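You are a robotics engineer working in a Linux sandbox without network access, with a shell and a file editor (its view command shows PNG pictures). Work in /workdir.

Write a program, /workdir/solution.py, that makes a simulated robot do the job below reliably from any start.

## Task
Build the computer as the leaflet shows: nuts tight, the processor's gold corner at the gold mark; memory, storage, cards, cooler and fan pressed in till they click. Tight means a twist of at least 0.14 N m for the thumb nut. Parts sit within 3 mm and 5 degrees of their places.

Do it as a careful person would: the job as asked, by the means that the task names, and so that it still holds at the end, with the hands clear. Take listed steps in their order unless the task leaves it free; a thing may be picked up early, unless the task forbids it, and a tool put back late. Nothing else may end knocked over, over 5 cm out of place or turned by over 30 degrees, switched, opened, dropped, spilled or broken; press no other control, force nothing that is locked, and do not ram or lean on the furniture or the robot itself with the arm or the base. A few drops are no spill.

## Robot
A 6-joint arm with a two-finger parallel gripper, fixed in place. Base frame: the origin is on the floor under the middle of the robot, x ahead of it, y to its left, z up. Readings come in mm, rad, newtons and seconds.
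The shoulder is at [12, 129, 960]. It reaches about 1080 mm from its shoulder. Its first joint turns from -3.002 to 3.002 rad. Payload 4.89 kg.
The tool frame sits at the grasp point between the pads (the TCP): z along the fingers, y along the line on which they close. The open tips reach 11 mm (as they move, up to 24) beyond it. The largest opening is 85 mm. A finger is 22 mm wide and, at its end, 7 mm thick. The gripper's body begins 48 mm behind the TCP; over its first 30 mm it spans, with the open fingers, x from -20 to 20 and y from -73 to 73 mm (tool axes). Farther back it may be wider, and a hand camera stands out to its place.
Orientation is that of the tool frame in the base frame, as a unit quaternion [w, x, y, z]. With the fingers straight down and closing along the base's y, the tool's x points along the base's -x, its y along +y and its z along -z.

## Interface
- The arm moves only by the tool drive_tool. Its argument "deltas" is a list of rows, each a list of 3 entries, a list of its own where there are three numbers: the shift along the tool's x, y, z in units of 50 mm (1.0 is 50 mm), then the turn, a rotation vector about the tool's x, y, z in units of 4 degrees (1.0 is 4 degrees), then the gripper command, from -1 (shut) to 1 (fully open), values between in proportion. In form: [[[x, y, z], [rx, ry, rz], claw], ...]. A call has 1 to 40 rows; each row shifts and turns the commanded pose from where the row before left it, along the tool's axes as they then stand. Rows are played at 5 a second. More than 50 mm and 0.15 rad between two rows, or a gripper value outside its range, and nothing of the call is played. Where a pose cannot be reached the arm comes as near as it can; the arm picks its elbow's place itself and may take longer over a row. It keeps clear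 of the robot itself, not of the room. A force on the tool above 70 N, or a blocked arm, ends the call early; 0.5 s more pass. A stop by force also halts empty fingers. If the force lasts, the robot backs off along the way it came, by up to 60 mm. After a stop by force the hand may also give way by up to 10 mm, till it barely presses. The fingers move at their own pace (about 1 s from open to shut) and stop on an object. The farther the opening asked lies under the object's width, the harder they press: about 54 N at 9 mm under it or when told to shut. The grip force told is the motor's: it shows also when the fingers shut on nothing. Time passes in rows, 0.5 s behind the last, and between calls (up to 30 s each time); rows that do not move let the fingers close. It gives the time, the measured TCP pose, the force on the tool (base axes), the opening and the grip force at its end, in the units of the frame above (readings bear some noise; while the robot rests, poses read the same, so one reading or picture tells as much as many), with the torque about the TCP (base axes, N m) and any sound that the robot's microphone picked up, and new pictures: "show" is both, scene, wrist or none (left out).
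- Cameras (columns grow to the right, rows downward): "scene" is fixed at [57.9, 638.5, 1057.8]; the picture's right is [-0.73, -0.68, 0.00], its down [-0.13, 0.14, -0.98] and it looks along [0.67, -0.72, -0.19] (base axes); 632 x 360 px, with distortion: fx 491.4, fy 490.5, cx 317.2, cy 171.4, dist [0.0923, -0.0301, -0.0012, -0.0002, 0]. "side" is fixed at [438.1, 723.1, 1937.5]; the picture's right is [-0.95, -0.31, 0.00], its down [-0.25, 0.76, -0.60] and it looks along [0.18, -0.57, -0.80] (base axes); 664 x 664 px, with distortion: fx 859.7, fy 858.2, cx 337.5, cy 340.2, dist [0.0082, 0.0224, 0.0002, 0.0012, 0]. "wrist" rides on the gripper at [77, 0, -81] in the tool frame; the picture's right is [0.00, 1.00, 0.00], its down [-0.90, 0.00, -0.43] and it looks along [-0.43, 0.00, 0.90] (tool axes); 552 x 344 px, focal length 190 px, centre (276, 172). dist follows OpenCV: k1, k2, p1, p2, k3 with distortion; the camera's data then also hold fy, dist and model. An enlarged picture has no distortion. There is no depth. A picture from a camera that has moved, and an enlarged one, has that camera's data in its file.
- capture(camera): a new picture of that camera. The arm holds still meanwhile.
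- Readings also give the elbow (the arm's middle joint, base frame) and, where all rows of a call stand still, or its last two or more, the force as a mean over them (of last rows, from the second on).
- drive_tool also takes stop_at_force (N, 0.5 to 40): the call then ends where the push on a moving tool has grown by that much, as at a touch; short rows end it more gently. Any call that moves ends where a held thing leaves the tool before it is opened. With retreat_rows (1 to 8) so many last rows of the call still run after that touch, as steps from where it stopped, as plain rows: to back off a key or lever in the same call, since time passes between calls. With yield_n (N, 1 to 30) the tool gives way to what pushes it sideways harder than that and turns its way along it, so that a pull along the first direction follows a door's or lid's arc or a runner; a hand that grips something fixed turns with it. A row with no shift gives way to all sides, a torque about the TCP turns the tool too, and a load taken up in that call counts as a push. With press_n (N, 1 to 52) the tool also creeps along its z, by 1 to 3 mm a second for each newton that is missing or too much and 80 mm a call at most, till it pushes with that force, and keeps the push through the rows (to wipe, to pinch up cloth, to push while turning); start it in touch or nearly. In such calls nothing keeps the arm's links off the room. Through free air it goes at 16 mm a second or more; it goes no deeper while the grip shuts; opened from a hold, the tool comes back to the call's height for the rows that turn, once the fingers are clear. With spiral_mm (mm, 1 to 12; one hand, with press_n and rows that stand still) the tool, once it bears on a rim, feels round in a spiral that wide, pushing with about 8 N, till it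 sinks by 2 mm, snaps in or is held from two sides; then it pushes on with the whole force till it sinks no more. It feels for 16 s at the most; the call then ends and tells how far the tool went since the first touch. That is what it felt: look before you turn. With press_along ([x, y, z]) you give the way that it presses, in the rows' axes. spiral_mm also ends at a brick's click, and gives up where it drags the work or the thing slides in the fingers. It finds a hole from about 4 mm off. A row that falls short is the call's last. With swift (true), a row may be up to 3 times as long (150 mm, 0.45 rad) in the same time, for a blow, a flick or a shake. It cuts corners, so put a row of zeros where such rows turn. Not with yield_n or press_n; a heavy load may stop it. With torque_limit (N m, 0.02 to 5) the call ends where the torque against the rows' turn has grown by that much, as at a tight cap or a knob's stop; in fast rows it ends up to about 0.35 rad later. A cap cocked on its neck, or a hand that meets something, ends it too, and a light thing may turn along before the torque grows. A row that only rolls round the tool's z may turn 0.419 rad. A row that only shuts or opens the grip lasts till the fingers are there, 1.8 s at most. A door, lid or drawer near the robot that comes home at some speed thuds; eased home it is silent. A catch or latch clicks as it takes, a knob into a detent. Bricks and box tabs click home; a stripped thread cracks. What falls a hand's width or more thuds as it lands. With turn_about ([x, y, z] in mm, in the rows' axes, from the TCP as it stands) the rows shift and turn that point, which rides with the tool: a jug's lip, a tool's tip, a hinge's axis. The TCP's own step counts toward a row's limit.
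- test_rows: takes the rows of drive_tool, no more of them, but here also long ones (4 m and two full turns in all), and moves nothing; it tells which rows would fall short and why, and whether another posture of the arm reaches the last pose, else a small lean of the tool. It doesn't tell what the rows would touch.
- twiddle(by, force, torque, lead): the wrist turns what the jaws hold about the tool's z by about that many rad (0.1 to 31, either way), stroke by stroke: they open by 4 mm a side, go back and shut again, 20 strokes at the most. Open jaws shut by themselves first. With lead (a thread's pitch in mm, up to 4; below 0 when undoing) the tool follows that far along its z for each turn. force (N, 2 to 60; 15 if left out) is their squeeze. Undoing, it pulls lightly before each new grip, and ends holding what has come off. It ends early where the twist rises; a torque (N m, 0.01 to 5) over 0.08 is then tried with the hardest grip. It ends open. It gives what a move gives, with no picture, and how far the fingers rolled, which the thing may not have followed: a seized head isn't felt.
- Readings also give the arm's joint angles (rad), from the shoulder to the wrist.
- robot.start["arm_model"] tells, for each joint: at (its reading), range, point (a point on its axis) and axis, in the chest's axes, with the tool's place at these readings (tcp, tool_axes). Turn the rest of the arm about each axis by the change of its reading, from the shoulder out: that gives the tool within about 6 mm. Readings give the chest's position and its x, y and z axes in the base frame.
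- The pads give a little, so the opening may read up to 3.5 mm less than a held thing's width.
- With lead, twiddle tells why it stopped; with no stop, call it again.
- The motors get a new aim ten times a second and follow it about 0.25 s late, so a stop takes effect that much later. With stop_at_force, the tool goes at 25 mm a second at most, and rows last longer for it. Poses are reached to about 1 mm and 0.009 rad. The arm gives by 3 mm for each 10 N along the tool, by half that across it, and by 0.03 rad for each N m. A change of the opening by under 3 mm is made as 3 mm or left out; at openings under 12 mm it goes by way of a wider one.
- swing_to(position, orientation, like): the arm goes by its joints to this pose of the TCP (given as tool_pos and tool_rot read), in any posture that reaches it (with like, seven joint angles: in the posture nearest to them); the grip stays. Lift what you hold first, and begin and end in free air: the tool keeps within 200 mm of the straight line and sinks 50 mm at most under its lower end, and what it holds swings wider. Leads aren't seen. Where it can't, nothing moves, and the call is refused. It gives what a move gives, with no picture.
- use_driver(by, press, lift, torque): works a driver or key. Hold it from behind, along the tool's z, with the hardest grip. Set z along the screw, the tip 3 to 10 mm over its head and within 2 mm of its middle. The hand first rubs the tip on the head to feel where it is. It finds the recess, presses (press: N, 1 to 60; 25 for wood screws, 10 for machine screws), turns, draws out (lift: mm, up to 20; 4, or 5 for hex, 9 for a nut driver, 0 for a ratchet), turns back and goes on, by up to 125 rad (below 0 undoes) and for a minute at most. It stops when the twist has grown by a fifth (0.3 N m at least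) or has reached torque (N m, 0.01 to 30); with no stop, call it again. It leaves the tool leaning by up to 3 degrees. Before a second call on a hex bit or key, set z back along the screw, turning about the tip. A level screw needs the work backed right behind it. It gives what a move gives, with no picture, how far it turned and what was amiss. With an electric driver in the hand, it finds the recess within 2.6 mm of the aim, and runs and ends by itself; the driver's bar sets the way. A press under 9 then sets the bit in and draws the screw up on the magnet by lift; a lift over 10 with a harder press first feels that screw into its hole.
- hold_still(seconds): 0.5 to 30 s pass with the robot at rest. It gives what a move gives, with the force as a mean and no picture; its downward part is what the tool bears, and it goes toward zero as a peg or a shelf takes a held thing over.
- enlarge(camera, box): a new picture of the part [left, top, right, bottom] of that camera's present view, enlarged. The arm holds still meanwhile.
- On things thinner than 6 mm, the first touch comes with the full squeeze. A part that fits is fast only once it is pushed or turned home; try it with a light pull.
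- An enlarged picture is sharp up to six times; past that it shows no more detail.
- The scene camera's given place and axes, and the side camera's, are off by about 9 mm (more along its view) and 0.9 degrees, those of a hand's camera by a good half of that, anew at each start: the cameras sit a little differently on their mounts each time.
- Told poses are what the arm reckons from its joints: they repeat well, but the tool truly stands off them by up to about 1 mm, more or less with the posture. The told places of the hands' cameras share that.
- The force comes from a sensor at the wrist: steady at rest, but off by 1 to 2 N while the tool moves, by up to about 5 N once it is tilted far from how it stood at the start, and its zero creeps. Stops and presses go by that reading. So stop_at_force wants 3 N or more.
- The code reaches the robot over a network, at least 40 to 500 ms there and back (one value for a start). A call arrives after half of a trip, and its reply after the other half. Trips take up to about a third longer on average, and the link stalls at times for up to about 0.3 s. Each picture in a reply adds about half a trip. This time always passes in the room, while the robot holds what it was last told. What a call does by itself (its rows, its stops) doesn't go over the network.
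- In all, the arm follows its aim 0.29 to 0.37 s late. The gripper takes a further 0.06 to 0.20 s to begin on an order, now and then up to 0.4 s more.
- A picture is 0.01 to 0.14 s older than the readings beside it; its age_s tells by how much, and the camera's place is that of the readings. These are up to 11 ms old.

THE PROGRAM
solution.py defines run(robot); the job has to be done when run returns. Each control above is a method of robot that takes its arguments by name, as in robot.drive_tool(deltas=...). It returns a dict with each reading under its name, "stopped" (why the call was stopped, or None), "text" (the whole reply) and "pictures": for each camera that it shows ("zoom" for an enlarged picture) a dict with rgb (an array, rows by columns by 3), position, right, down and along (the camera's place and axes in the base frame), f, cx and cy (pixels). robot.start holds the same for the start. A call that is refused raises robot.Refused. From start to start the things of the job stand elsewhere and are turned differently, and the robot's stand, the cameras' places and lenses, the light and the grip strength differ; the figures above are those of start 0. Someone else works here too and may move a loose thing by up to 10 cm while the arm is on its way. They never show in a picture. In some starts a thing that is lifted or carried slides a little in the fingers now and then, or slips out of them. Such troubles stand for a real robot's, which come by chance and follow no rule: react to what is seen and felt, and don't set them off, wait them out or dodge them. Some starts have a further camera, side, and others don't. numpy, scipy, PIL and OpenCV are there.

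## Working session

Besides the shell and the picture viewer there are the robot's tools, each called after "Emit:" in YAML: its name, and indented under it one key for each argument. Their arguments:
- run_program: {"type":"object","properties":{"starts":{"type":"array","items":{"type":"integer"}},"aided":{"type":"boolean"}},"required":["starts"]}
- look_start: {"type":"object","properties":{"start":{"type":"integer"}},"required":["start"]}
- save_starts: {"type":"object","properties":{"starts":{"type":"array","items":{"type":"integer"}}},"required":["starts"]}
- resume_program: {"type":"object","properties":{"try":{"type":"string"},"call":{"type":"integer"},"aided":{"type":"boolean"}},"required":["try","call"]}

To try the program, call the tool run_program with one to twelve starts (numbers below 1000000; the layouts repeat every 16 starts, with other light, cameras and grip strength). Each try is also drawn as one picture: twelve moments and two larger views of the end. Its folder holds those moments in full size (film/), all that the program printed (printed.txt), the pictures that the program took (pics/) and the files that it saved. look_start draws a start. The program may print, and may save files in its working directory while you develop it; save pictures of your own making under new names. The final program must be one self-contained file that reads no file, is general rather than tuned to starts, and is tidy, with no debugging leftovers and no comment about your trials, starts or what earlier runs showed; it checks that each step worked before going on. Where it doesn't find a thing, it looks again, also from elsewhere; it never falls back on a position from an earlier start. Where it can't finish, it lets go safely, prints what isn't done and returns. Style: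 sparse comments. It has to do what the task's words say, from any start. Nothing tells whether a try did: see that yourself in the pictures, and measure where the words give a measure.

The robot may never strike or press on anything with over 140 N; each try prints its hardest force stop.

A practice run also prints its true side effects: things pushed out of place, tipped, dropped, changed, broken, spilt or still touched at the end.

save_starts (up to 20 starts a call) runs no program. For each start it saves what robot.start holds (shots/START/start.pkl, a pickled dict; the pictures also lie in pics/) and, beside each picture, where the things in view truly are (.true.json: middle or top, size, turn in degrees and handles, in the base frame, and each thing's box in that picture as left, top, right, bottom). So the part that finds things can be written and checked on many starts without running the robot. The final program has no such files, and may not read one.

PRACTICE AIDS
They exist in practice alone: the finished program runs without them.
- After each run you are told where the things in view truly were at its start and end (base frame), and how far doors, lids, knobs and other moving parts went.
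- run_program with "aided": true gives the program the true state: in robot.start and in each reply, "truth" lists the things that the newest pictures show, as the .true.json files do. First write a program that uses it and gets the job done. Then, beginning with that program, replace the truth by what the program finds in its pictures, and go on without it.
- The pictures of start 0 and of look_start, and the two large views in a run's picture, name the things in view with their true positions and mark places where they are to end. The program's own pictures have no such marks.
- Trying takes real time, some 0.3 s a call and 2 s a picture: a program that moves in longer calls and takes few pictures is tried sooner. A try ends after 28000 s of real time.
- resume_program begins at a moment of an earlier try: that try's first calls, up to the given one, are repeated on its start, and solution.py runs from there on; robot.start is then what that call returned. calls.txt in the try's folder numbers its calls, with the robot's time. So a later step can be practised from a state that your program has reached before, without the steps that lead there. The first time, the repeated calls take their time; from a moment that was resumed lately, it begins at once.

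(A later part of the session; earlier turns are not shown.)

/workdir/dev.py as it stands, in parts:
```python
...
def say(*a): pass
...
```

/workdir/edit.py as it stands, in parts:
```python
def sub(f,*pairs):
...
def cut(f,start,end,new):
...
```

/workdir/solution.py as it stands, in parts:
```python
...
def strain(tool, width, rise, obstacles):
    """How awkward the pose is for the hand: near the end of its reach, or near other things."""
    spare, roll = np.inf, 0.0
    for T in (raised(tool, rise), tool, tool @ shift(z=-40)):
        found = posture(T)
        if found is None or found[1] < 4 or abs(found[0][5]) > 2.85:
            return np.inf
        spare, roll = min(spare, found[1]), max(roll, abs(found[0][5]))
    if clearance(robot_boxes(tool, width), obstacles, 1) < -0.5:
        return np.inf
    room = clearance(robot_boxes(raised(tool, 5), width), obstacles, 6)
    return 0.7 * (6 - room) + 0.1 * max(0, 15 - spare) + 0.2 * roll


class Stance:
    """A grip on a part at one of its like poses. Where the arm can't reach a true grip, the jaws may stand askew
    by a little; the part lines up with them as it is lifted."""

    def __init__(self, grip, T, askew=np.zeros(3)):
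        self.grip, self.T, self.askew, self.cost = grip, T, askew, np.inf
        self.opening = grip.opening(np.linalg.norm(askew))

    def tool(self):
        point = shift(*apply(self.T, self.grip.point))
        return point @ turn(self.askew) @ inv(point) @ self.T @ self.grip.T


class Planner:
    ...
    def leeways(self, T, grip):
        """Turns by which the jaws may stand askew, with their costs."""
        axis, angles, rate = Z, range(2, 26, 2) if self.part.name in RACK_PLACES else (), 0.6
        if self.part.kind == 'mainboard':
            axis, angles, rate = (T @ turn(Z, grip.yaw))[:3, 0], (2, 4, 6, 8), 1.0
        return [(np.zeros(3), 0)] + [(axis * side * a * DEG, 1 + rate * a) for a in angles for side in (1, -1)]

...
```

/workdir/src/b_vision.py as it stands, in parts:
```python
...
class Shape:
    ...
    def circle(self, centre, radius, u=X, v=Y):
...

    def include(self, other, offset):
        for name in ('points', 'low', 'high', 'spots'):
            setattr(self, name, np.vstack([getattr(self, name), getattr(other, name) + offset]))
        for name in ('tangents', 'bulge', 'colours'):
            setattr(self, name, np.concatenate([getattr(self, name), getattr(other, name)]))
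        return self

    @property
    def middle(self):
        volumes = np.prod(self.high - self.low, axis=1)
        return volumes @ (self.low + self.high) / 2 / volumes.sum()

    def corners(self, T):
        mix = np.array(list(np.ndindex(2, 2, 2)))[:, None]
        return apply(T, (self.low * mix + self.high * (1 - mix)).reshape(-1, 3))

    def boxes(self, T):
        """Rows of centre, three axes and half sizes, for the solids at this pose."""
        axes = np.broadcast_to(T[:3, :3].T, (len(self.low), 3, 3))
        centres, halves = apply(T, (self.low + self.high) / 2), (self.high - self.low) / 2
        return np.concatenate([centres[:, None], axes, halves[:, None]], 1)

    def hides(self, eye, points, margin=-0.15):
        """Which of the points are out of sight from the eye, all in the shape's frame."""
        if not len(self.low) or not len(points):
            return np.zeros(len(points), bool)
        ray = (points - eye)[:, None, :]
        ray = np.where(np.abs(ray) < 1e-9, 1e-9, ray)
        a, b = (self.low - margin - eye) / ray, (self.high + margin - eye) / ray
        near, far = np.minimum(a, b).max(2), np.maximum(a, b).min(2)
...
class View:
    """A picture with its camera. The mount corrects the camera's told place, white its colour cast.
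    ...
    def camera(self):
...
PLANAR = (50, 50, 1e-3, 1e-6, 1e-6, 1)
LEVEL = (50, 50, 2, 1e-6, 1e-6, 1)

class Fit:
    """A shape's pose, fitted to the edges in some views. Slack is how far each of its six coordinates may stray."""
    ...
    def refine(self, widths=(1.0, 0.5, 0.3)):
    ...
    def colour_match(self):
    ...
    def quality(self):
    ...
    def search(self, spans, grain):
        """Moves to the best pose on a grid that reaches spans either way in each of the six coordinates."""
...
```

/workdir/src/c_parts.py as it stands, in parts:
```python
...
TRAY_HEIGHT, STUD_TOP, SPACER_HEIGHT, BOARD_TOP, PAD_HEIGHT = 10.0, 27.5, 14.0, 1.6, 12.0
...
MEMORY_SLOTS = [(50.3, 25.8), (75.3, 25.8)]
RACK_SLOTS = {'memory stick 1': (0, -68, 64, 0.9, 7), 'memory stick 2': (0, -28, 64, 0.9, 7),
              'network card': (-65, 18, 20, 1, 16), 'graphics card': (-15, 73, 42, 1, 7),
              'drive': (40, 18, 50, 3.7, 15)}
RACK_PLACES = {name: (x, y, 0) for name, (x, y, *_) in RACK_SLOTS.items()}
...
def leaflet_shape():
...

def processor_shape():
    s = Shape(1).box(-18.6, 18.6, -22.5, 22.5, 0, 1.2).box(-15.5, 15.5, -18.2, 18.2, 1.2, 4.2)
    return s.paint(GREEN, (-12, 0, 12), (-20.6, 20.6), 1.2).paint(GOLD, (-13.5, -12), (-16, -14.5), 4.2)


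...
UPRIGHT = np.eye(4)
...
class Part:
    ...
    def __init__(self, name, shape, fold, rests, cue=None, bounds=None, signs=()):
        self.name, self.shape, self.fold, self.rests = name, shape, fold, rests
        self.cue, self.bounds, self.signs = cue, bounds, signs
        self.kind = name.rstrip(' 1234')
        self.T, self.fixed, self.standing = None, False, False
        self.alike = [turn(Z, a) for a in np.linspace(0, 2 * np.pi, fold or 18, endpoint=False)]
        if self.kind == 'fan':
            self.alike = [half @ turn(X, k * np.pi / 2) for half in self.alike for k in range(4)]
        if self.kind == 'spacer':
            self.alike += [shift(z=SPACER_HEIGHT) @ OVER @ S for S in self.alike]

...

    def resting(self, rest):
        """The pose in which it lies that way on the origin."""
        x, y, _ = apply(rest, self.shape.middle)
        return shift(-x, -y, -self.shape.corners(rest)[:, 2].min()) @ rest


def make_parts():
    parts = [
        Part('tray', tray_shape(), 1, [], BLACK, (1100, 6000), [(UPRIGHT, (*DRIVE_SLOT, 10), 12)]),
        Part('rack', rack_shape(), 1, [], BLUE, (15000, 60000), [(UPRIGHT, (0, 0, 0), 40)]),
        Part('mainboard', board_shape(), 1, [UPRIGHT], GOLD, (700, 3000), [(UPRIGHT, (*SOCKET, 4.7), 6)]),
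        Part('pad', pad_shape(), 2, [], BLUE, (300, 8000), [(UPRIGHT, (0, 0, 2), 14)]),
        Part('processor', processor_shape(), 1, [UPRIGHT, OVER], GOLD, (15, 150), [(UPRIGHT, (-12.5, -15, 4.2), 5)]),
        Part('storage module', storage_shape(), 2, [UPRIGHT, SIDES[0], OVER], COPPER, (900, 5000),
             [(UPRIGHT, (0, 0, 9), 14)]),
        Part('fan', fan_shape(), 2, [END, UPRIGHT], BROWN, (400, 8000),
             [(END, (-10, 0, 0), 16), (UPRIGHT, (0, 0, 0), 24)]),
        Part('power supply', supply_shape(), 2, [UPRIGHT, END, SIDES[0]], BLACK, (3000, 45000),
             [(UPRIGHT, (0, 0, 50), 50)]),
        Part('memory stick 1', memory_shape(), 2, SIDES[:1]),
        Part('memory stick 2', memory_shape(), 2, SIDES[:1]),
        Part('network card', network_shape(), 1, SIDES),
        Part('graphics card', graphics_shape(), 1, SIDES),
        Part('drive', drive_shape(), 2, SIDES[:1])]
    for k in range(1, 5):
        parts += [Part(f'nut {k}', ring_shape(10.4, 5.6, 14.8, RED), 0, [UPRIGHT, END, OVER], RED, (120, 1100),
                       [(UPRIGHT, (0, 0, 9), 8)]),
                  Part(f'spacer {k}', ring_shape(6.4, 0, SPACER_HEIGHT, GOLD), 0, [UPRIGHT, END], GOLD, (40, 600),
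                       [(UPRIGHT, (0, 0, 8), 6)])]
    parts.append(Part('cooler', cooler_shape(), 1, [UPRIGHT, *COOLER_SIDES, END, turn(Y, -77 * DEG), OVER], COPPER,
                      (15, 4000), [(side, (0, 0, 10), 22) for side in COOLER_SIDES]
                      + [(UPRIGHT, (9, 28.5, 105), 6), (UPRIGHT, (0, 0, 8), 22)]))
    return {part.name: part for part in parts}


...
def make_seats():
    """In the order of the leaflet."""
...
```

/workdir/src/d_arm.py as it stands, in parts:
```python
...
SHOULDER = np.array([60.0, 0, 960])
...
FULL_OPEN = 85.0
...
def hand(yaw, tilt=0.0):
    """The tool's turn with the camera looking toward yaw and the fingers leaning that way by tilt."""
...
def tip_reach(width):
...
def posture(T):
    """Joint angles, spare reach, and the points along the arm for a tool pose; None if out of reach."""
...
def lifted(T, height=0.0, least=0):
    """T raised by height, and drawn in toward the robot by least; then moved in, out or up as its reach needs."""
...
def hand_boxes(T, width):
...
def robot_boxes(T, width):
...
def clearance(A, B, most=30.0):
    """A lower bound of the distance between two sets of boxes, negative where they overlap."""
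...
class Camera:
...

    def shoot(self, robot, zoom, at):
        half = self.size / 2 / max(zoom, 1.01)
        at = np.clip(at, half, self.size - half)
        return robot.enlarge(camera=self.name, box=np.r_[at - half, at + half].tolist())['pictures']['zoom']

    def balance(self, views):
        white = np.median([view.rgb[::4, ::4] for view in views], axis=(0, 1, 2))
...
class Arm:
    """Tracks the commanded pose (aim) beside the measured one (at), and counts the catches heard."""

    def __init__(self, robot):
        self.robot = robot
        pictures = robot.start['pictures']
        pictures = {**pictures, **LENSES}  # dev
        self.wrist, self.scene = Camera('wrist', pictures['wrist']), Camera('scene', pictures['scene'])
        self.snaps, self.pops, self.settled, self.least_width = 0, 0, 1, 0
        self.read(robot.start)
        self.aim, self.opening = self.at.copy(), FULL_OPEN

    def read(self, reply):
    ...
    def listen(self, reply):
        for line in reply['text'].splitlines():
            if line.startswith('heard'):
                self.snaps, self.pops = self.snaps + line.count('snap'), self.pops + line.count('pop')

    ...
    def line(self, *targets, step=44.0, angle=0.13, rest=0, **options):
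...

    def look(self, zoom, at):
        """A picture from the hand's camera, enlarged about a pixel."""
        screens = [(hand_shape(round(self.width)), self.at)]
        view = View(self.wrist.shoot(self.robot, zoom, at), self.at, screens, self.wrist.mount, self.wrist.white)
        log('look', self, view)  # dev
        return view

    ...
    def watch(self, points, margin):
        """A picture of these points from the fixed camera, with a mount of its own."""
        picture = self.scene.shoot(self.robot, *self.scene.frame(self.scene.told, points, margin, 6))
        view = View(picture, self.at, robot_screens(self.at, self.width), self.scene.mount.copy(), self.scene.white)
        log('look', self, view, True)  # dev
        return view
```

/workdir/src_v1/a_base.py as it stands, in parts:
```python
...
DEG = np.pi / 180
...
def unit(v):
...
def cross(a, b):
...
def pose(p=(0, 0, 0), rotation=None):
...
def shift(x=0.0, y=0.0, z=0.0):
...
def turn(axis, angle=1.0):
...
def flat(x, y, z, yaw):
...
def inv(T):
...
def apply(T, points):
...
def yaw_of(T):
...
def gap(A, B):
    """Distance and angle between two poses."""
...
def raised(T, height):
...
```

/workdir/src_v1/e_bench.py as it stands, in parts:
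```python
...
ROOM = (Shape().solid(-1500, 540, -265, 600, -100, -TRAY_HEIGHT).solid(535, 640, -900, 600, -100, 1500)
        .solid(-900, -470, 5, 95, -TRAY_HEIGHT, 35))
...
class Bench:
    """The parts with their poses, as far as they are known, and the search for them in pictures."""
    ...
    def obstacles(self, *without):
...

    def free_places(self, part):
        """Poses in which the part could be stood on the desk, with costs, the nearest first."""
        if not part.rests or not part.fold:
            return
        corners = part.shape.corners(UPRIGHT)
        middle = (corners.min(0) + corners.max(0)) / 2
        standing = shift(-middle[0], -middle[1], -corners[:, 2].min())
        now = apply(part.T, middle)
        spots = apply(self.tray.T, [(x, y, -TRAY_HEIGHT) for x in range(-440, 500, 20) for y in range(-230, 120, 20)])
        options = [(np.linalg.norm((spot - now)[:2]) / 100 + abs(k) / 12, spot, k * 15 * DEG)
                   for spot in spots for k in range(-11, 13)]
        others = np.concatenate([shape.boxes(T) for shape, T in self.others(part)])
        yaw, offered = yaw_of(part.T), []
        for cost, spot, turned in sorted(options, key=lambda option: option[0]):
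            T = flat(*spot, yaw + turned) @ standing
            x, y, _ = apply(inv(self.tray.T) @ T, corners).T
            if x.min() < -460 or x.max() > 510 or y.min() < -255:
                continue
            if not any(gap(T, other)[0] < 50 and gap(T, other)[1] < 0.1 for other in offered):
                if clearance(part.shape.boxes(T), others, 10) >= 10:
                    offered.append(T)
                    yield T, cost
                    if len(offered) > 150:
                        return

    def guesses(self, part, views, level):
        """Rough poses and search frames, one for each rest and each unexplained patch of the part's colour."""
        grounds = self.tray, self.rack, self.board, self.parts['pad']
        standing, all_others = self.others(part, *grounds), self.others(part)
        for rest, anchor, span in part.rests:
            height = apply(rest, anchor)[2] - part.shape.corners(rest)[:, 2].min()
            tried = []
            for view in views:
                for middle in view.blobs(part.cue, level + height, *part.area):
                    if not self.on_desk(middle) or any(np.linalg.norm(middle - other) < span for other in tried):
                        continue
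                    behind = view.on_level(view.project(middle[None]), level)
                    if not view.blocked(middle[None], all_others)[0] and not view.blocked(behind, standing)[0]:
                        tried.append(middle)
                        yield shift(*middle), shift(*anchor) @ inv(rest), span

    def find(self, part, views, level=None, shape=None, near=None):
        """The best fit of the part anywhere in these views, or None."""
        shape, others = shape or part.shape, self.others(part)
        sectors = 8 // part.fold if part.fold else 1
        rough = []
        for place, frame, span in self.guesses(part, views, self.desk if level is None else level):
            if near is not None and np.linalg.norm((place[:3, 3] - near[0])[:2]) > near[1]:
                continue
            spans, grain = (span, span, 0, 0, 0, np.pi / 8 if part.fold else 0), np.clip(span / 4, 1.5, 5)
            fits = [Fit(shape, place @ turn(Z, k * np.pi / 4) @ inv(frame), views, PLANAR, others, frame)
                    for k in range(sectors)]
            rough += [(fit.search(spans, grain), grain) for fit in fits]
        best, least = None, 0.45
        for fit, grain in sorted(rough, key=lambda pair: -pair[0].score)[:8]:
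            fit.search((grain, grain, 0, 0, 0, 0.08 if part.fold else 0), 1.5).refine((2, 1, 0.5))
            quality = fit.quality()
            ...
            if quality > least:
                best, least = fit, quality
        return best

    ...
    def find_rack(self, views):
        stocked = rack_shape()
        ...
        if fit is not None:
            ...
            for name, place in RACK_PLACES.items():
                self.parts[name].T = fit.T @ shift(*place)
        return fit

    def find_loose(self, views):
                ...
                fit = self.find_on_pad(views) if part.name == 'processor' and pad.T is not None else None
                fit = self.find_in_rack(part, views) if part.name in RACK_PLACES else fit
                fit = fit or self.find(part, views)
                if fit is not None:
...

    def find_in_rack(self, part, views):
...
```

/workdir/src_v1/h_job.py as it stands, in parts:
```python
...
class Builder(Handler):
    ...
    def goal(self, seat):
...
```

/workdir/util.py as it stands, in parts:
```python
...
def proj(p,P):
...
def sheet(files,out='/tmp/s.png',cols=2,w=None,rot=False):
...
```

```bash
cd /workdir; python3 - <<'E'
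from edit import *
sub('c_parts.py',"self.T, self.fixed, self.standing = None, False, False","self.T, self.last, self.fixed, self.racked = None, None, False, False",
"""    def resting(self, rest):""","""    @property
    def radius(self):
        return np.linalg.norm(self.shape.corners(UPRIGHT) - self.shape.middle, axis=1).max()

    def yaws(self, rest, count):
        \"\"\"Evenly spaced turns about the vertical, without those that leave it lying as before.\"\"\"
        if not self.fold and abs(rest[2, 2]) > 0.99:
            return [0.0]
        twice = any(gap(pose(rotation=(rest @ S)[:3, :3]), turn(Z, np.pi) @ rest)[1] < 0.01 for S in self.alike)
        return np.arange(count // (1 + twice)) * 2 * np.pi / count

    def forget(self):
        self.T, self.last, self.racked = None, self.last if self.T is None else self.middle, False

    def resting(self, rest):""")
sub('d_arm.py',"""    def shoot(self, robot, zoom, at):
        half = self.size / 2 / max(zoom, 1.01)
        at = np.clip(at, half, self.size - half)
        return robot.enlarge(camera=self.name, box=np.r_[at - half, at + half].tolist())['pictures']['zoom']

""","",
"""        view = View(self.wrist.shoot(self.robot, zoom, at),""","""        view = View(self.shoot(self.wrist, zoom, at),""",
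"""self.scene.shoot(self.robot, *self.scene.frame""","""self.shoot(self.scene, *self.scene.frame""",
"""    def look(self, zoom, at):""","""    def shoot(self, camera, zoom, at):
        half = camera.size / 2 / max(zoom, 1.01)
        at = np.clip(at, half, camera.size - half)
        reply = self.robot.enlarge(camera=camera.name, box=np.r_[at - half, at + half].tolist())
        self.listen(reply)
        return reply['pictures']['zoom']

    def look(self, zoom=1.0, at=(0, 0)):""",
"self.snaps, self.pops, self.settled, self.least_width = 0, 0, 1, 0","self.caught, self.settled, self.least_width = 0, 1, 0",
"self.snaps, self.pops = self.snaps + line.count('snap'), self.pops + line.count('pop')","self.caught += line.count('snap') - line.count('pop')",
"and counts the catches heard.","and counts the catches heard to hold.")
cut('e_bench.py',"    def free_places(self, part):","    def guesses(self, part","""    def relief(self, points, part):
        \"\"\"The level distance from each point to each solid of the other things, and the solids' tops.\"\"\"
        boxes = np.concatenate([shape.boxes(T) for shape, T in self.others(part)])
        offset = np.einsum('pbk,bjk->pbj', (points[:, None] - boxes[:, 0]) * (1, 1, 0), boxes[:, 1:4])
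        tops = boxes[:, 0, 2] + np.abs(boxes[:, 1:4, 2] * boxes[:, 4]).sum(1)
        return np.linalg.norm(np.maximum(np.abs(offset) - boxes[:, 4], 0), axis=2), tops

    def free_spots(self, part, avoid=None):
        \"\"\"The three best places on the desk for the part, with their costs.\"\"\"
        local = np.array([(x, y, -TRAY_HEIGHT) for x in range(-440, 500, 15) for y in range(-220, 120, 15)])
        grid = apply(self.tray.T, local)
        room = np.min([self.relief(grid, part)[0].min(1), local[:, 1] + 255, 510 - local[:, 0], local[:, 0] + 460], 0)
        reach = np.linalg.norm((grid - SHOULDER)[:, :2], axis=1)
        cost = np.linalg.norm((grid - part.middle)[:, :2], axis=1) / 200 + np.maximum(0, np.abs(reach - 690) - 110) / 50
        cost += np.maximum(0, part.radius + 30 - room) / 12
        if avoid is not None:
            cost += np.maximum(0, part.radius + 160 - np.linalg.norm((grid - avoid)[:, :2], axis=1)) / 10
        spots = []
        for _ in range(3):
            best = cost.argmin()
            spots.append((cost[best], grid[best]))
            cost[np.linalg.norm(grid - grid[best], axis=1) < 90] = np.inf
        return [(extra - spots[0][0], spot) for extra, spot in spots]

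    def ledges(self, part, rest):
        \"\"\"Places near the corners of the power supply's top where a flat part can lie and stick out.\"\"\"
        supply = self.parts['power supply']
        size = np.ptp(part.shape.corners(rest), axis=0)
        if supply.T is None or supply.T[2, 2] < 0.99 or size[2] > 20 or not part.fold or part.kind == 'storage module':
            return []
        inset = np.minimum(size[:2].min() / 4, supply.shape.high[0, :2])
        return [supply.T @ flat(*(supply.shape.high[0] - (*inset, 0)) * (x, y, 1), k * np.pi / 2) @ part.resting(rest)
                for x in ((-1, 1) if inset[0] < 17 else (0,)) for y in (-1, 1) for k in range(4)]

    def stops(self, part, avoid=None):
        \"\"\"Poses in which the part can be put down, as (cost, number of its rest, pose), the cheapest first.\"\"\"
        others = np.concatenate([shape.boxes(T) for shape, T in self.others(part)])
        spots, stops = self.free_spots(part, avoid), []
        for k, rest in enumerate(part.rests):
            for cost, spot in spots:
                poses = [flat(*spot, yaw_of(self.tray.T) + yaw) @ part.resting(rest) for yaw in part.yaws(rest, 12)]
                stops += [(cost + min(k, 1), k, T) for T in poses if clearance(part.shape.boxes(T), others, 8) >= 8]
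            stops += [(2, -1 - k, T) for T in self.ledges(part, rest)]
        return sorted(stops, key=lambda stop: stop[0])

""")
sub('e_bench.py',"for rest, anchor, span in part.rests:","for rest, anchor, span in part.signs:","*part.area)","*part.bounds)",
"one for each rest and each unexplained","one for each sign and each unexplained",
"    def find(self, part, views, level=None, shape=None, near=None):","    def find(self, part, views, shape=None):",
"""self.guesses(part, views, self.desk if level is None else level):
            if near is not None and np.linalg.norm((place[:3, 3] - near[0])[:2]) > near[1]:
                continue
""","""self.guesses(part, views, self.desk):
""",
'"""The best fit of the part anywhere in these views, or None."""','"""The best fit of the part as it is laid out, anywhere in these views, or None."""',
"""                self.parts[name].T = fit.T @ shift(*place)
""","""                self.parts[name].T, self.parts[name].racked = fit.T @ shift(*place), True
""",
"""                fit = self.find_in_rack(part, views) if part.name in RACK_PLACES else fit
""","""                if part.name in RACK_PLACES:
                    fit = self.find_in_rack(part, views)
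                    part.racked = fit is not None
""")
s=open('src/e_bench.py').read().rstrip('\n')+'''

    def levels(self, point, part):
        """The heights on which a fallen part may rest around the point."""
        ring = part.radius * 0.6 * np.exp(2j * np.pi * np.arange(12) / 12)
        apart, tops = self.relief(point + np.c_[np.r_[0, ring.real], np.r_[0, ring.imag], np.zeros(13)], part)
        low, high = np.percentile(np.where(apart < 1, tops, self.desk).max(1), (20, 80))
        return [low] if high < low + 4 else [low, min(high, low + 15)]

    def locate(self, part, views, seeds, span):
        """The best fit of a fallen part, lying or leaning in any way within span of one of the seeds, or None."""
        others, rough = self.others(part), []
        grain = np.clip(part.radius / 12, 2, 5)
        for seed in seeds:
            for level in self.levels(seed, part):
                for rest in part.rests:
                    lying, yaws = part.resting(rest), part.yaws(rest, 8)
                    spans = (span, span, 0, 0, 0, np.pi / 8 if len(yaws) > 1 else 0)
                    rough += [Fit(part.shape, flat(*seed[:2], level, yaw) @ lying, views, FREE, others, inv(lying))
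                              .search(spans, grain) for yaw in yaws]
        fits = []
        for fit in sorted(rough, key=lambda fit: -fit.score)[:10]:
            fit.start = fit.T
            fit.search((grain, grain, 2 * grain, 0.25, 0.25, 0), grain).search((2, 2, 2, 0.05, 0.05, 0.05), 2)
            fits.append(fit.refine((2, 1, 0.5)))
            say('    cand', part.name, apply(fit.T, part.shape.middle).round(), fit.T[2, :3], round(fit.score, 2), round(fit.support, 2), round(fit.colour_match(), 2), fit.seen, round(fit.quality(), 2))  # dev
        best = max(fits, key=Fit.quality, default=None)
        return best if best is not None and best.quality() > 0.45 else None


'''
open('src/e_bench.py','w').write(s)
sub('b_vision.py',"LEVEL = (50, 50, 2, 1e-6, 1e-6, 1)","FREE = (50, 50, 20, 0.3, 0.3, 1)")
E
cat > src/f_grips.py <<'E'
# ---------------------------------------------------------------- where to take hold

PAD_DEPTH, TIP_ROOM = 10.0, 0.7
TILTS = (0, 8, -8, 15, -15, 22, -22, 30, -30)
STEEP = TILTS + (38, -38, 45, -45, 52, -52, 60, -60, 68, -68)
STOP_COST, GOOD_ENOUGH = 5.0, 8.0


class Grip:
    """The tool's pose in a part's frame, with the fingers' ends around a point. A grip that feels is taken with the
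    fingertips resting on what lies under the part; only one that seats may put the part in its place."""

    def __init__(self, point, rotation, width, gape, cost, feels=False, seats=True):
        self.point, self.width, self.gape, self.cost, self.feels, self.seats = point, width, gape, cost, feels, seats
        self.pads = shift(z=tip_reach(width) - PAD_DEPTH)
        self.T = shift(*point) @ rotation @ inv(self.pads)
        self.label = (np.round(point).astype(int).tolist(), rotation[:3, 2].round(1).tolist(), 'xyz'[np.abs(rotation[:3, 1]).argmax()])  # dev

    def opening(self, angle=0.0):
        return min(FULL_OPEN, self.width + self.gape + 30 * abs(angle))


def grips(points, width, gape, yaws=(0,), tilts=TILTS, cost=0.0, feels=False):
    """Grips from above at these points, of which the first is the best."""
    return [Grip(point, hand(yaw * DEG, tilt * DEG), width, gape,
                 cost + abs(tilt) / 15 + np.linalg.norm(np.subtract(point, points[0])) / 12, feels)
            for point in points for yaw in yaws for tilt in tilts]


def pinches(bounds, axis, gape=8.0, cost=3.0, seats=True):
    """Grips across a box, from all round the closing axis, that keep the fingertips short of its far faces."""
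    low, high = np.reshape(bounds, (3, 2)).T
    middle, half, found = (low + high) / 2, (high - low) / 2, []
    for angle in np.radians(np.arange(0, 360, 15)):
        way = (np.cos(angle) * np.roll(axis, 1) + np.sin(angle) * np.roll(axis, 2)).round(6)
        ahead, aside = np.abs(way), np.sqrt(1 - way ** 2)
        tips = np.max([(PAD_DEPTH - back) * ahead + side * aside for back, side in ((0, 6), (1.7, 9.3), (5, 11))], 0)
        point = middle - np.sign(way) * np.maximum(tips + TIP_ROOM - half, 0)
        point -= way * max(0, (half / np.maximum(ahead, 1e-6)).min() - 22)
        feels = bool(np.any((half < 4.5) & (ahead > 0.2)))
        for y in (axis, -axis):
            rotation = pose(rotation=np.stack([cross(y, way), y, way], 1))
            found.append(Grip(point, rotation, 2 * half @ axis, gape, cost, feels, seats))
    return found


GRIPS = {
    'spacer': grips([(0, 0, 13)], 12.8, 12) + pinches((-6.4, 6.4, -6.4, 6.4, 0, 14), Y),
    'nut': [grip for tilt in TILTS for grip in grips([(0, 0, 13 + abs(tilt) / 14)], 20.8, 7, tilts=[tilt])]
    + pinches((-10.4, 10.4, -10.4, 10.4, 2, 14.8), Y, seats=False),
    'mainboard': grips([(-97.2, y, 20) for y in (4, -12, 20)], 23.8, 9, (90, -90)),
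    'processor': grips([(0, 0, PAD_DEPTH + 1.2 + TIP_ROOM)], 36.4, 4.4, (0, 180), TILTS[:3], feels=True)
    + pinches((-18.6, 18.6, -22.5, 22.5, 0, 4.2), X, 6, 4, False)
    + pinches((-18.6, 18.6, -22.5, 22.5, 0, 4.2), Y, 6, 4, False)
    + [Grip((0, 21.5 * end, 2.1), turn(Z, (1 - end) * np.pi / 2) @ turn(X, np.pi / 2) @ turn(Z, roll), 4.2, 10, 4,
            seats=False) for end in (-1, 1) for roll in (0, np.pi)],
    'storage module': grips([(x, 0, 14) for x in (0, 14, -14)], 21.8, 10)
    + pinches((-39.9, 39.9, -10.9, 10.9, 0, 14), X, 6, 4) + pinches((-39.9, 39.9, -10.9, 10.9, 0, 14), Y, seats=False)
    + pinches((-39.9, 39.9, -10.9, 10.9, 0, 14), Z, seats=False),
    'memory stick': grips([(x, 0, 30) for x in (0, 15, -15, 30, -30, 42, -42)], 6.2, 9, (0,), STEEP)
    + [grip for x in (0, 30, -30) for grip in pinches((x - 36, x + 36, -3.1, 3.1, 0, 36), Z, 8, 3 + abs(x) / 20, False)],
    'graphics card': grips([(x, -7.3, z) for z in (59, 66) for x in (5, -10, 20, -25, 35, -36)], 16.3, 10, (0, 180), STEEP)
    + pinches((-40, 40, -15.5, 0.8, 0, 68), Z, seats=False) + pinches((43, 81, -15.5, 0.8, 8, 68), Z, 8, 5, False),
    'network card': grips([(x, -1.5, z) for z in (50, 44, 55) for x in (0, -9, 6)], 4.6, 9, (0, 180), STEEP)
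    + pinches((-20, 15, -3.8, -0.8, 25, 53), Z, 6, 3, False) + pinches((-20, 15, -3.8, -0.8, 25, 53), X, 6, 3, False)
    + pinches((-20, 15, -3.8, 0.8, 0, 58), Z, 6, 4, False),
    'drive': grips([(x, 0, z) for z in (58, 66) for x in (0, 15, -15, 30, -30)], 7, 10, (0,), STEEP)
    + pinches((-49.8, 49.8, -3.5, 3.5, 0, 69.7), Z, seats=False),
    'power supply': grips([(0, y, 66) for y in (0, 12, -12)], 39.4, 12, (90,), STEEP)
    + pinches((-19.7, 19.7, -74.8, 74.8, 0, 81.7), Z, 4, 4, False)
    + pinches((-19.7, 19.7, -74.8, 74.8, 0, 81.7), X, seats=False),
    'cooler': grips([(0, y, 90) for y in (0, 12, -12, 24, -24)], 40, 12, (90, -90), STEEP)
    + pinches((-20, 20, -41.4, 41.4, 60, 105), X, 8, 4, False) + pinches((-20, 20, -41.4, 41.4, 66, 105), Y, 3, 5, False),
    'fan': grips([(x, 0, 22) for x in (0, 2, -2)], 79.5, 6, (0,), STEEP)
    + pinches((-12.5, 12.5, -39.7, 39.7, -39.7, 39.7), Y, 6, 4, False)
    + pinches((-12.5, 12.5, -39.7, 39.7, -39.7, 39.7), X, 8, 4, False)}


def strain(tool, width, rise, obstacles):
    """How awkward the pose is for the hand: near the end of its reach, or near other things."""
    spare, roll, back = np.inf, 0.0, tool @ shift(z=-40)
    if tool[2, 2] > 0.1:
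        return np.inf
    for T in (raised(tool, rise), tool, back):
        found = posture(T)
        if found is None or found[1] < 4 or abs(found[0][5]) > 2.85:
            return np.inf
        spare, roll = min(spare, found[1]), max(roll, abs(found[0][5]))
    if clearance(robot_boxes(tool, width), obstacles, 1) < 0.1:
        return np.inf
    room = clearance(robot_boxes(raised(tool, 5), width), obstacles, 6)
    if room < 1 or clearance(robot_boxes(back, width), obstacles, 3) < 2:
        return np.inf
    return 0.7 * (6 - room) + 0.1 * max(0, 15 - spare) + 0.2 * roll + 2 * (1 + tool[2, 2])


class Stance:
    """A grip on a part at one of its like poses. Where the arm can't reach a true grip, the jaws may stand askew
    by a little; the part lines up with them as it is lifted."""

    def __init__(self, grip, T, askew=np.zeros(3)):
        self.grip, self.T, self.askew, self.cost = grip, T, askew, np.inf
        self.angle = np.linalg.norm(askew)
        self.opening = grip.opening(self.angle)

    def tool(self):
        if not self.angle:
            return self.T @ self.grip.T
        point = shift(*apply(self.T, self.grip.point))
        return point @ turn(self.askew) @ inv(point) @ self.T @ self.grip.T


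class Place:
    """A pose that a part has or may be given, and the best stance there for each grip. Onward is the cost of the way
    from there to the goal."""

    def __init__(self, part, T, obstacles, rise=20.0, choices=None, onward=0.0):
        self.part, self.T, self.obstacles, self.rise, self.onward = part, T, obstacles, rise, onward
        self.choices, self.stances = choices, {}

    def leeways(self, T, grip):
        """Turns by which the jaws may stand askew, with their costs."""
        axis, angles, rate = Z, (), 0
        if self.T is self.part.T and self.part.racked:
            angles, rate = range(2, 34, 2), 0.3
        if self.T is self.part.T and self.part.kind == 'mainboard':
            axis, angles, rate = unit(cross((T @ grip.T)[:3, 1], Z)), (2, 4, 6, 8), 1.0
        return [(np.zeros(3), 0)] + [(axis * side * a * DEG, 1 + rate * a) for a in angles for side in (1, -1)]

    def stance(self, grip):
        if grip not in self.stances:
            best, ground = Stance(grip, self.T), self.part.shape.corners(self.T)[:, 2].min()
            for S in self.part.alike if self.choices is None or grip in self.choices else ():
                for askew, extra in self.leeways(self.T @ S, grip):
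                    if extra < best.cost:
                        stance = Stance(grip, self.T @ S, askew)
                        width = stance.opening if self.choices is None else min(stance.opening, grip.width + 5)
                        if stance.tool()[2, 3] > ground - 5:
                            stance.cost = extra + strain(stance.tool(), width, self.rise, self.obstacles)
                        best = min(best, stance, key=lambda stance: stance.cost)
            self.stances[grip] = best
        return self.stances[grip]


@functools.cache
def usable(part):
    """The grips in which the hand keeps clear of the part itself, the best first."""
    own = part.shape.boxes(UPRIGHT)
    return [grip for grip in sorted(GRIPS[part.kind], key=lambda grip: grip.cost)
            if clearance(hand_boxes(grip.T, grip.opening()), own, 1) > 0.5]


def best_leg(start, end, least=np.inf, known=None):
    """The cost of the way from one place by the other to the goal, if under least, and the stances at both.
    The place whose stances are known best is asked first."""
    found = least, None, None
    for grip in usable(start.part):
        cost = grip.cost + end.onward
        for place in (start, end) if known is start else (end, start):
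            cost += place.stance(grip).cost if cost < found[0] else 0
        if cost < found[0]:
            found = cost, start.stance(grip), end.stance(grip)
    return found


def plan(part, goal, obstacles, stops):
    """The cost and both stances of the next leg of a part's way, which may lead by up to three stops."""
    here, targets, places = Place(part, part.T, obstacles), [goal], None
    best = best_leg(here, goal) + (True,)
    for _ in range(3):
        if best[0] < GOOD_ENOUGH or (places and best[1] is not None):
            break
        places = places or [(STOP_COST + cost, rest, Place(part, T, obstacles)) for cost, rest, T in stops()]
        reached = {}
        for extra, rest, place in places:
            if extra < best[0] and place not in targets:
                place.onward = extra + min(best_leg(place, target, best[0] - extra)[0] for target in targets)
                if place.onward < best[0]:
                    reached.setdefault(rest, []).append(place)
                    best = min(best, best_leg(here, place, best[0], here) + (False,), key=lambda leg: leg[0])
        targets = [place for alike in reached.values() for place in sorted(alike, key=lambda p: p.onward)[:2]]
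        if not targets:
            break
    say('PLAN', part.name, best[1] and (best[1].grip.label, round(best[1].angle / DEG)), round(best[0], 1), best[3])  # dev
    return best


E
cat > exp/plan_test.py <<'E'
from dev import *
import dev
def bench_from(cp,off=(0,0)):
    d=pickle.load(open(cp,'rb')); bench=Bench(); S=shift(*off)
    for n,v in d['parts'].items():
        bench.parts[n].T=None if v[0] is None else S@v[0]; bench.parts[n].racked=n in RACK_PLACES
    bench.scenery=[(leaflet_shape(),S@d['leaflet'])]
    return bench
def goal_place(bench,s,obs=None):
    p=bench.parts[s.name]; obs=bench.obstacles(p) if obs is None else obs
    return Place(p,bench.parts[s.base].T@s.T,obs,s.depth+12,[g for g in usable(p) if g.seats])
def planall(cp,off=(0,0),lim=5):
    bench=bench_from(cp,off); out=[]
    for s in make_seats():
        p=bench.parts[s.name]; g=goal_place(bench,s); t=time.time()
        c,a,b,direct=plan(p,g,g.obstacles,lambda:bench.stops(p)); t=time.time()-t
        if c>lim or t>3: out.append('%s %.1f %s %s %s %.0fs'%(s.name,c,a and a.grip.label,a and round(a.angle/DEG),'' if direct else 'STOP',t))
        p.T=g.T; p.racked=False
    return out
E
python3 - <<'E'
from exp.plan_test import *
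for run in sorted(glob.glob('runs/020_start*')):
    cp=sorted(glob.glob(run+'/cp*.pkl'))[0]
    print(int(run[-2:])%16,'\n    '.join(planall(cp)))
E
```

```text
0 memory stick 2 5.2 ([0, 0, 30], [0.0, 0.0, -1.0], 'y') 0  0s
1 memory stick 2 5.2 ([0, 0, 30], [0.0, 0.0, -1.0], 'y') 0  0s
    cooler 8.4 ([0, 0, 90], [0.0, -0.3, -1.0], 'x') 0 STOP 1s
    fan 5.6 ([-2, 0, 22], [0.5, 0.0, -0.9], 'y') 0  0s
2 memory stick 2 7.8 ([0, 0, 30], [0.5, 0.0, -0.9], 'y') 0  1s
    cooler 10.3 ([0, 0, 90], [0.0, -0.8, -0.6], 'x') 0 STOP 2s
    graphics card 15.1 ([-10, -7, 66], [0.7, 0.0, -0.7], 'y') 24  7s
    drive 11.1 ([0, 0, 58], [0.7, 0.0, -0.7], 'y') 16  4s
3 memory stick 2 5.2 ([0, 0, 30], [0.0, 0.0, -1.0], 'y') 0  0s
    fan 5.8 ([-2, 0, 22], [0.5, 0.0, -0.9], 'y') 0  0s
4 storage module 6.1 ([0, 0, 11], [-0.0, -0.0, -1.0], 'x') 0  0s
    memory stick 1 6.1 ([-30, 0, 30], [0.0, 0.0, -1.0], 'y') 0  2s
    memory stick 2 5.2 ([0, 0, 30], [0.0, 0.0, -1.0], 'y') 0  0s
    cooler 7.9 ([0, 0, 90], [-0.0, -0.3, -1.0], 'x') 0 STOP 1s
    graphics card 8.0 ([5, -7, 59], [0.6, 0.0, -0.8], 'y') 8  2s
5 memory stick 1 16.5 ([42, 0, 30], [-0.1, 0.0, -1.0], 'y') 32  7s
    memory stick 2 5.2 ([0, 0, 30], [0.0, 0.0, -1.0], 'y') 0  0s
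    fan 5.5 ([-2, 0, 22], [0.5, 0.0, -0.9], 'y') 0  0s
6 storage module 12.2 ([0, 2, 12], [-0.0, -0.3, -1.0], 'x') 0 STOP 1s
    memory stick 2 8.4 ([0, 0, 30], [0.5, 0.0, -0.9], 'y') 0  1s
    cooler 9.7 ([0, 0, 90], [0.0, -0.5, -0.9], 'x') 0 STOP 1s
    fan 13.6 ([0, 0, 22], [0.5, 0.0, -0.9], 'y') 0 STOP 0s
    network card 7.8 ([0, -2, 50], [0.6, 0.0, -0.8], 'y') 6  2s
    graphics card 17.4 ([5, -7, 66], [0.8, 0.0, -0.6], 'y') 32  6s
    drive 11.9 ([0, 0, 58], [0.7, 0.0, -0.7], 'y') 18  4s
8 storage module 7.1 ([-14, 0, 14], [0.4, 0.0, -0.9], 'y') 0  0s
    memory stick 2 5.2 ([0, 0, 30], [0.0, 0.0, -1.0], 'y') 0  0s
    cooler 5.3 ([0, 12, 90], [0.0, -0.4, -0.9], 'x') 0  0s
    fan 5.5 ([-2, 0, 22], [0.5, 0.0, -0.9], 'y') 0  0s
9 storage module 6.2 ([0, 0, 11], [-0.0, -0.0, -1.0], 'x') 0  0s
    memory stick 2 5.8 ([0, 0, 30], [0.1, 0.0, -1.0], 'y') 0  0s
    fan 5.3 ([-2, 0, 22], [0.5, 0.0, -0.9], 'y') 0  0s
    graphics card 7.7 ([5, -7, 59], [0.7, 0.0, -0.7], 'y') 4  2s
12 mainboard 5.6 ([-97, 4, 20], [0.0, 0.0, -1.0], 'x') 0 STOP 0s
    storage module inf None None  2s
    memory stick 2 5.2 ([0, 0, 30], [0.0, 0.0, -1.0], 'y') 0  1s
    fan 6.4 ([2, 0, 22], [-0.8, 0.0, -0.6], 'y') 0  0s
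13 storage module 6.2 ([0, 0, 11], [-0.0, -0.0, -1.0], 'x') 0  0s
    memory stick 2 6.5 ([0, 0, 30], [0.3, 0.0, -1.0], 'y') 0  1s
    cooler 10.0 ([0, 0, 90], [0.0, -0.7, -0.7], 'x') 0 STOP 1s
    fan 5.4 ([-2, 0, 22], [0.5, 0.0, -0.9], 'y') 0  0s
    graphics card 11.7 ([5, -7, 59], [0.7, 0.0, -0.7], 'y') 18  6s
    drive 7.9 ([-30, 0, 58], [0.7, 0.0, -0.7], 'y') 0  2s
14 memory stick 2 5.2 ([0, 0, 30], [0.0, 0.0, -1.0], 'y') 0  0s
```

```bash
cd /workdir; python3 - <<'E'
from exp.plan_test import *
cp=sorted(glob.glob('runs/020_start28/cp*.pkl'))[0]
bench=bench_from(cp); S=make_seats()
for s in S[:9]: bench.parts[s.name].T=bench.parts[s.base].T@s.T
s=S[9]; p=bench.parts[s.name]; g=goal_place(bench,s); here=Place(p,p.T,g.obstacles)
print(apply(inv(bench.tray.T),p.T[:3,3]),yaw_of(inv(bench.tray.T)@p.T)/DEG,p.T[:3,3])
for n,q in bench.parts.items():
    if q is not p and np.linalg.norm(q.T[:2,3]-p.T[:2,3])<200: print(n,apply(inv(bench.tray.T),q.T[:3,3]),yaw_of(inv(bench.tray.T)@q.T)/DEG)
for gr in usable(p)[:60]:
    if g.stance(gr).cost<99 or here.stance(gr).cost<99: print(gr.label,round(gr.cost,1),round(here.stance(gr).cost,1),round(g.stance(gr).cost,1))
gr=[x for x in usable(p) if x.label[2]=='x' and x.label[1][2]==-1]
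for x in gr:
  T=p.T@x.T; print(x.label,posture(T)[0],[ (n,round(clearance(robot_boxes(T,85),q.shape.boxes(q.T)),1)) for n,q in bench.parts.items() if q is not p and clearance(robot_boxes(T,85),q.shape.boxes(q.T))<20],clearance(robot_boxes(T,85),ROOM.boxes(bench.tray.T)[1:]))
E
grep -n "PLAN storage" runs/020_start28/log.txt
```

```text
[479.41  56.59 -10.88] -84.2810919830847 [ 206.45 -823.59  740.28]
rack [359.85  34.97  -7.66] 0.1965881703493813
memory stick 1 [360.08 -33.03  -7.62] 0.1965881703493813
memory stick 2 [359.94   6.97  -7.64] 0.1965881703493813
network card [294.79  52.75  -7.55] 0.1965881703493813
graphics card [344.6  107.92  -7.67] 0.1965881703493813
drive [399.78  53.11  -7.74] 0.1965881703493813
([0, 0, 14], [0.0, 0.0, -1.0], 'y') 0.0 inf 2.3
([0, 0, 14], [0.1, 0.0, -1.0], 'y') 0.5 inf 2.9
([0, 0, 14], [-0.1, 0.0, -1.0], 'y') 0.5 inf 2.9
([0, 0, 14], [0.3, 0.0, -1.0], 'y') 1.0 inf 3.3
([0, 0, 14], [-0.3, 0.0, -1.0], 'y') 1.0 inf 3.2
([14, 0, 14], [0.0, 0.0, -1.0], 'y') 1.2 inf 2.3
([-14, 0, 14], [0.0, 0.0, -1.0], 'y') 1.2 inf 2.3
([0, 0, 14], [0.4, 0.0, -0.9], 'y') 1.5 inf 3.6
([0, 0, 14], [-0.4, 0.0, -0.9], 'y') 1.5 inf 3.5
([14, 0, 14], [0.1, 0.0, -1.0], 'y') 1.7 inf 2.9
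([14, 0, 14], [-0.1, 0.0, -1.0], 'y') 1.7 inf 2.8
([-14, 0, 14], [0.1, 0.0, -1.0], 'y') 1.7 inf 2.9
([-14, 0, 14], [-0.1, 0.0, -1.0], 'y') 1.7 inf 2.9
([14, 0, 14], [0.3, 0.0, -1.0], 'y') 2.2 inf 3.3
([14, 0, 14], [-0.3, 0.0, -1.0], 'y') 2.2 inf 3.2
([-14, 0, 14], [0.3, 0.0, -1.0], 'y') 2.2 inf 3.3
([-14, 0, 14], [-0.3, 0.0, -1.0], 'y') 2.2 inf 3.2
([14, 0, 14], [0.4, 0.0, -0.9], 'y') 2.6 inf 3.6
([14, 0, 14], [-0.4, 0.0, -0.9], 'y') 2.6 inf 3.5
([-14, 0, 14], [0.4, 0.0, -0.9], 'y') 2.6 inf 3.6
([-14, 0, 14], [-0.4, 0.0, -0.9], 'y') 2.6 inf 3.5
([0, 2, 12], [-0.0, -0.3, -1.0], 'x') [-1.6   1.19  0.65  1.64  1.41 -2.5 ] [('rack', np.float64(11.0))] -102.03922334590845
([0, 2, 12], [-0.0, -0.3, -1.0], 'x') [-1.6   1.19  0.65  1.64  1.41  0.64] [('rack', np.float64(11.0))] -102.03922334590845
([0, 0, 11], [-0.0, -0.0, -1.0], 'x') [-1.56  1.07  0.95  2.02  1.57 -2.44] [('rack', np.float64(8.9)), ('graphics card', np.float64(17.7)), ('drive', np.float64(9.7))] -47.84215304111122
([0, 0, 11], [-0.0, -0.0, -1.0], 'x') [-1.56  1.07  0.95  2.02  1.57  0.7 ] [('rack', np.float64(8.9)), ('graphics card', np.float64(17.7)), ('drive', np.float64(9.7))] -45.87144659618116
([0, -2, 12], [0.0, 0.3, -1.0], 'x') [-1.5   1.01  1.15  2.35  1.75 -2.4 ] [('rack', np.float64(8.9)), ('graphics card', np.float64(4.2)), ('drive', np.float64(-8.7))] -22.022841707521067
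([0, -2, 12], [0.0, 0.3, -1.0], 'x') [-1.5   1.01  1.15  2.35  1.75  0.74] [('rack', np.float64(8.9)), ('graphics card', np.float64(4.2)), ('drive', np.float64(-9.9))] 8.493283865527218
450:PLAN storage module None inf True 133
```

```bash
cd /workdir; ls shots/12/pics shots/ runs/020_start28/film | head -50; python3 - <<'E'
from dev import *
fs=sorted(glob.glob('shots/12/pics/*.png')); print(fs)
sheet([f for f in fs if 'wrist' not in f],'/tmp/s.png',2,600)
E
```

```text
runs/020_start28/film:
00_0s.png
01_34s.png
02_88s.png
03_112s.png
04_151s.png
05_190s.png
06_248s.png
07_314s.png
08_403s.png
09_499s.png
10_618s.png
11_756s.png

shots/:
0
1
10
11
12
13
14
15
2
3
4
5
6
7
8
9

shots/12/pics:
000_scene.json
000_scene.png
000_scene.true.json
000_side.json
000_side.png
000_side.true.json
000_wrist.json
000_wrist.png
000_wrist.true.json
['shots/12/pics/000_scene.png', 'shots/12/pics/000_side.png', 'shots/12/pics/000_wrist.png']
```

View /tmp/s.png

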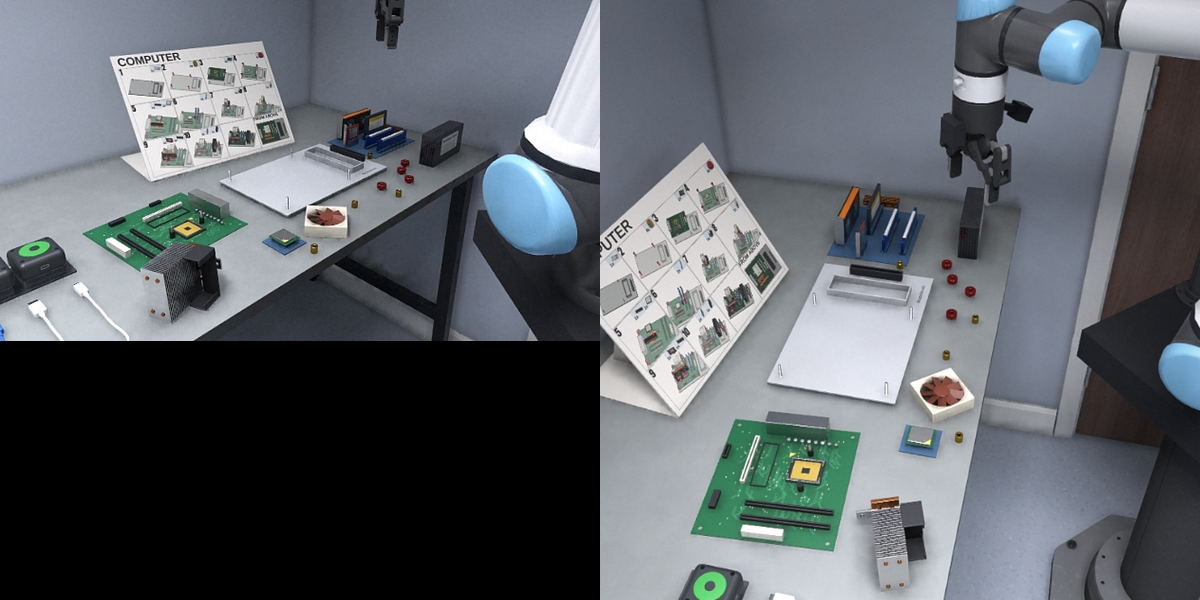

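```bash
cd /workdir; python3 - <<'E'
from dev import *
from util import proj
ims=[]
for s,run in ((12,28),(0,16),(6,22),(8,24)):
    p=json.load(open('shots/%d/pics/000_side.json'%s)); im=np.array(Image.open('shots/%d/pics/000_side.png'%s).convert('RGB'))
    if 'f' not in p: print(p.keys())
    T=pickle.load(open(sorted(glob.glob('runs/020_start%d/cp*.pkl'%run))[0],'rb'))['parts']['tray'][0]
    im=cv2.resize(im,None,fx=2,fy=2,interpolation=cv2.INTER_CUBIC)
    for x,c in ((535,(255,0,0)),(600,(0,255,0)),(660,(255,255,0))):
        for z,ys in ((-10,np.arange(-265,500,25)),(-750,np.arange(-700,-100,25))):
            for uv in proj(p,apply(T,[(x,y,z) for y in ys])): cv2.circle(im,tuple((uv*2).astype(int)),2,c,-1)
    ims.append(im[100:1100,300:1300])
sheet(ims,'/tmp/s.png',2,620)
E
```

```text
(no output)
```

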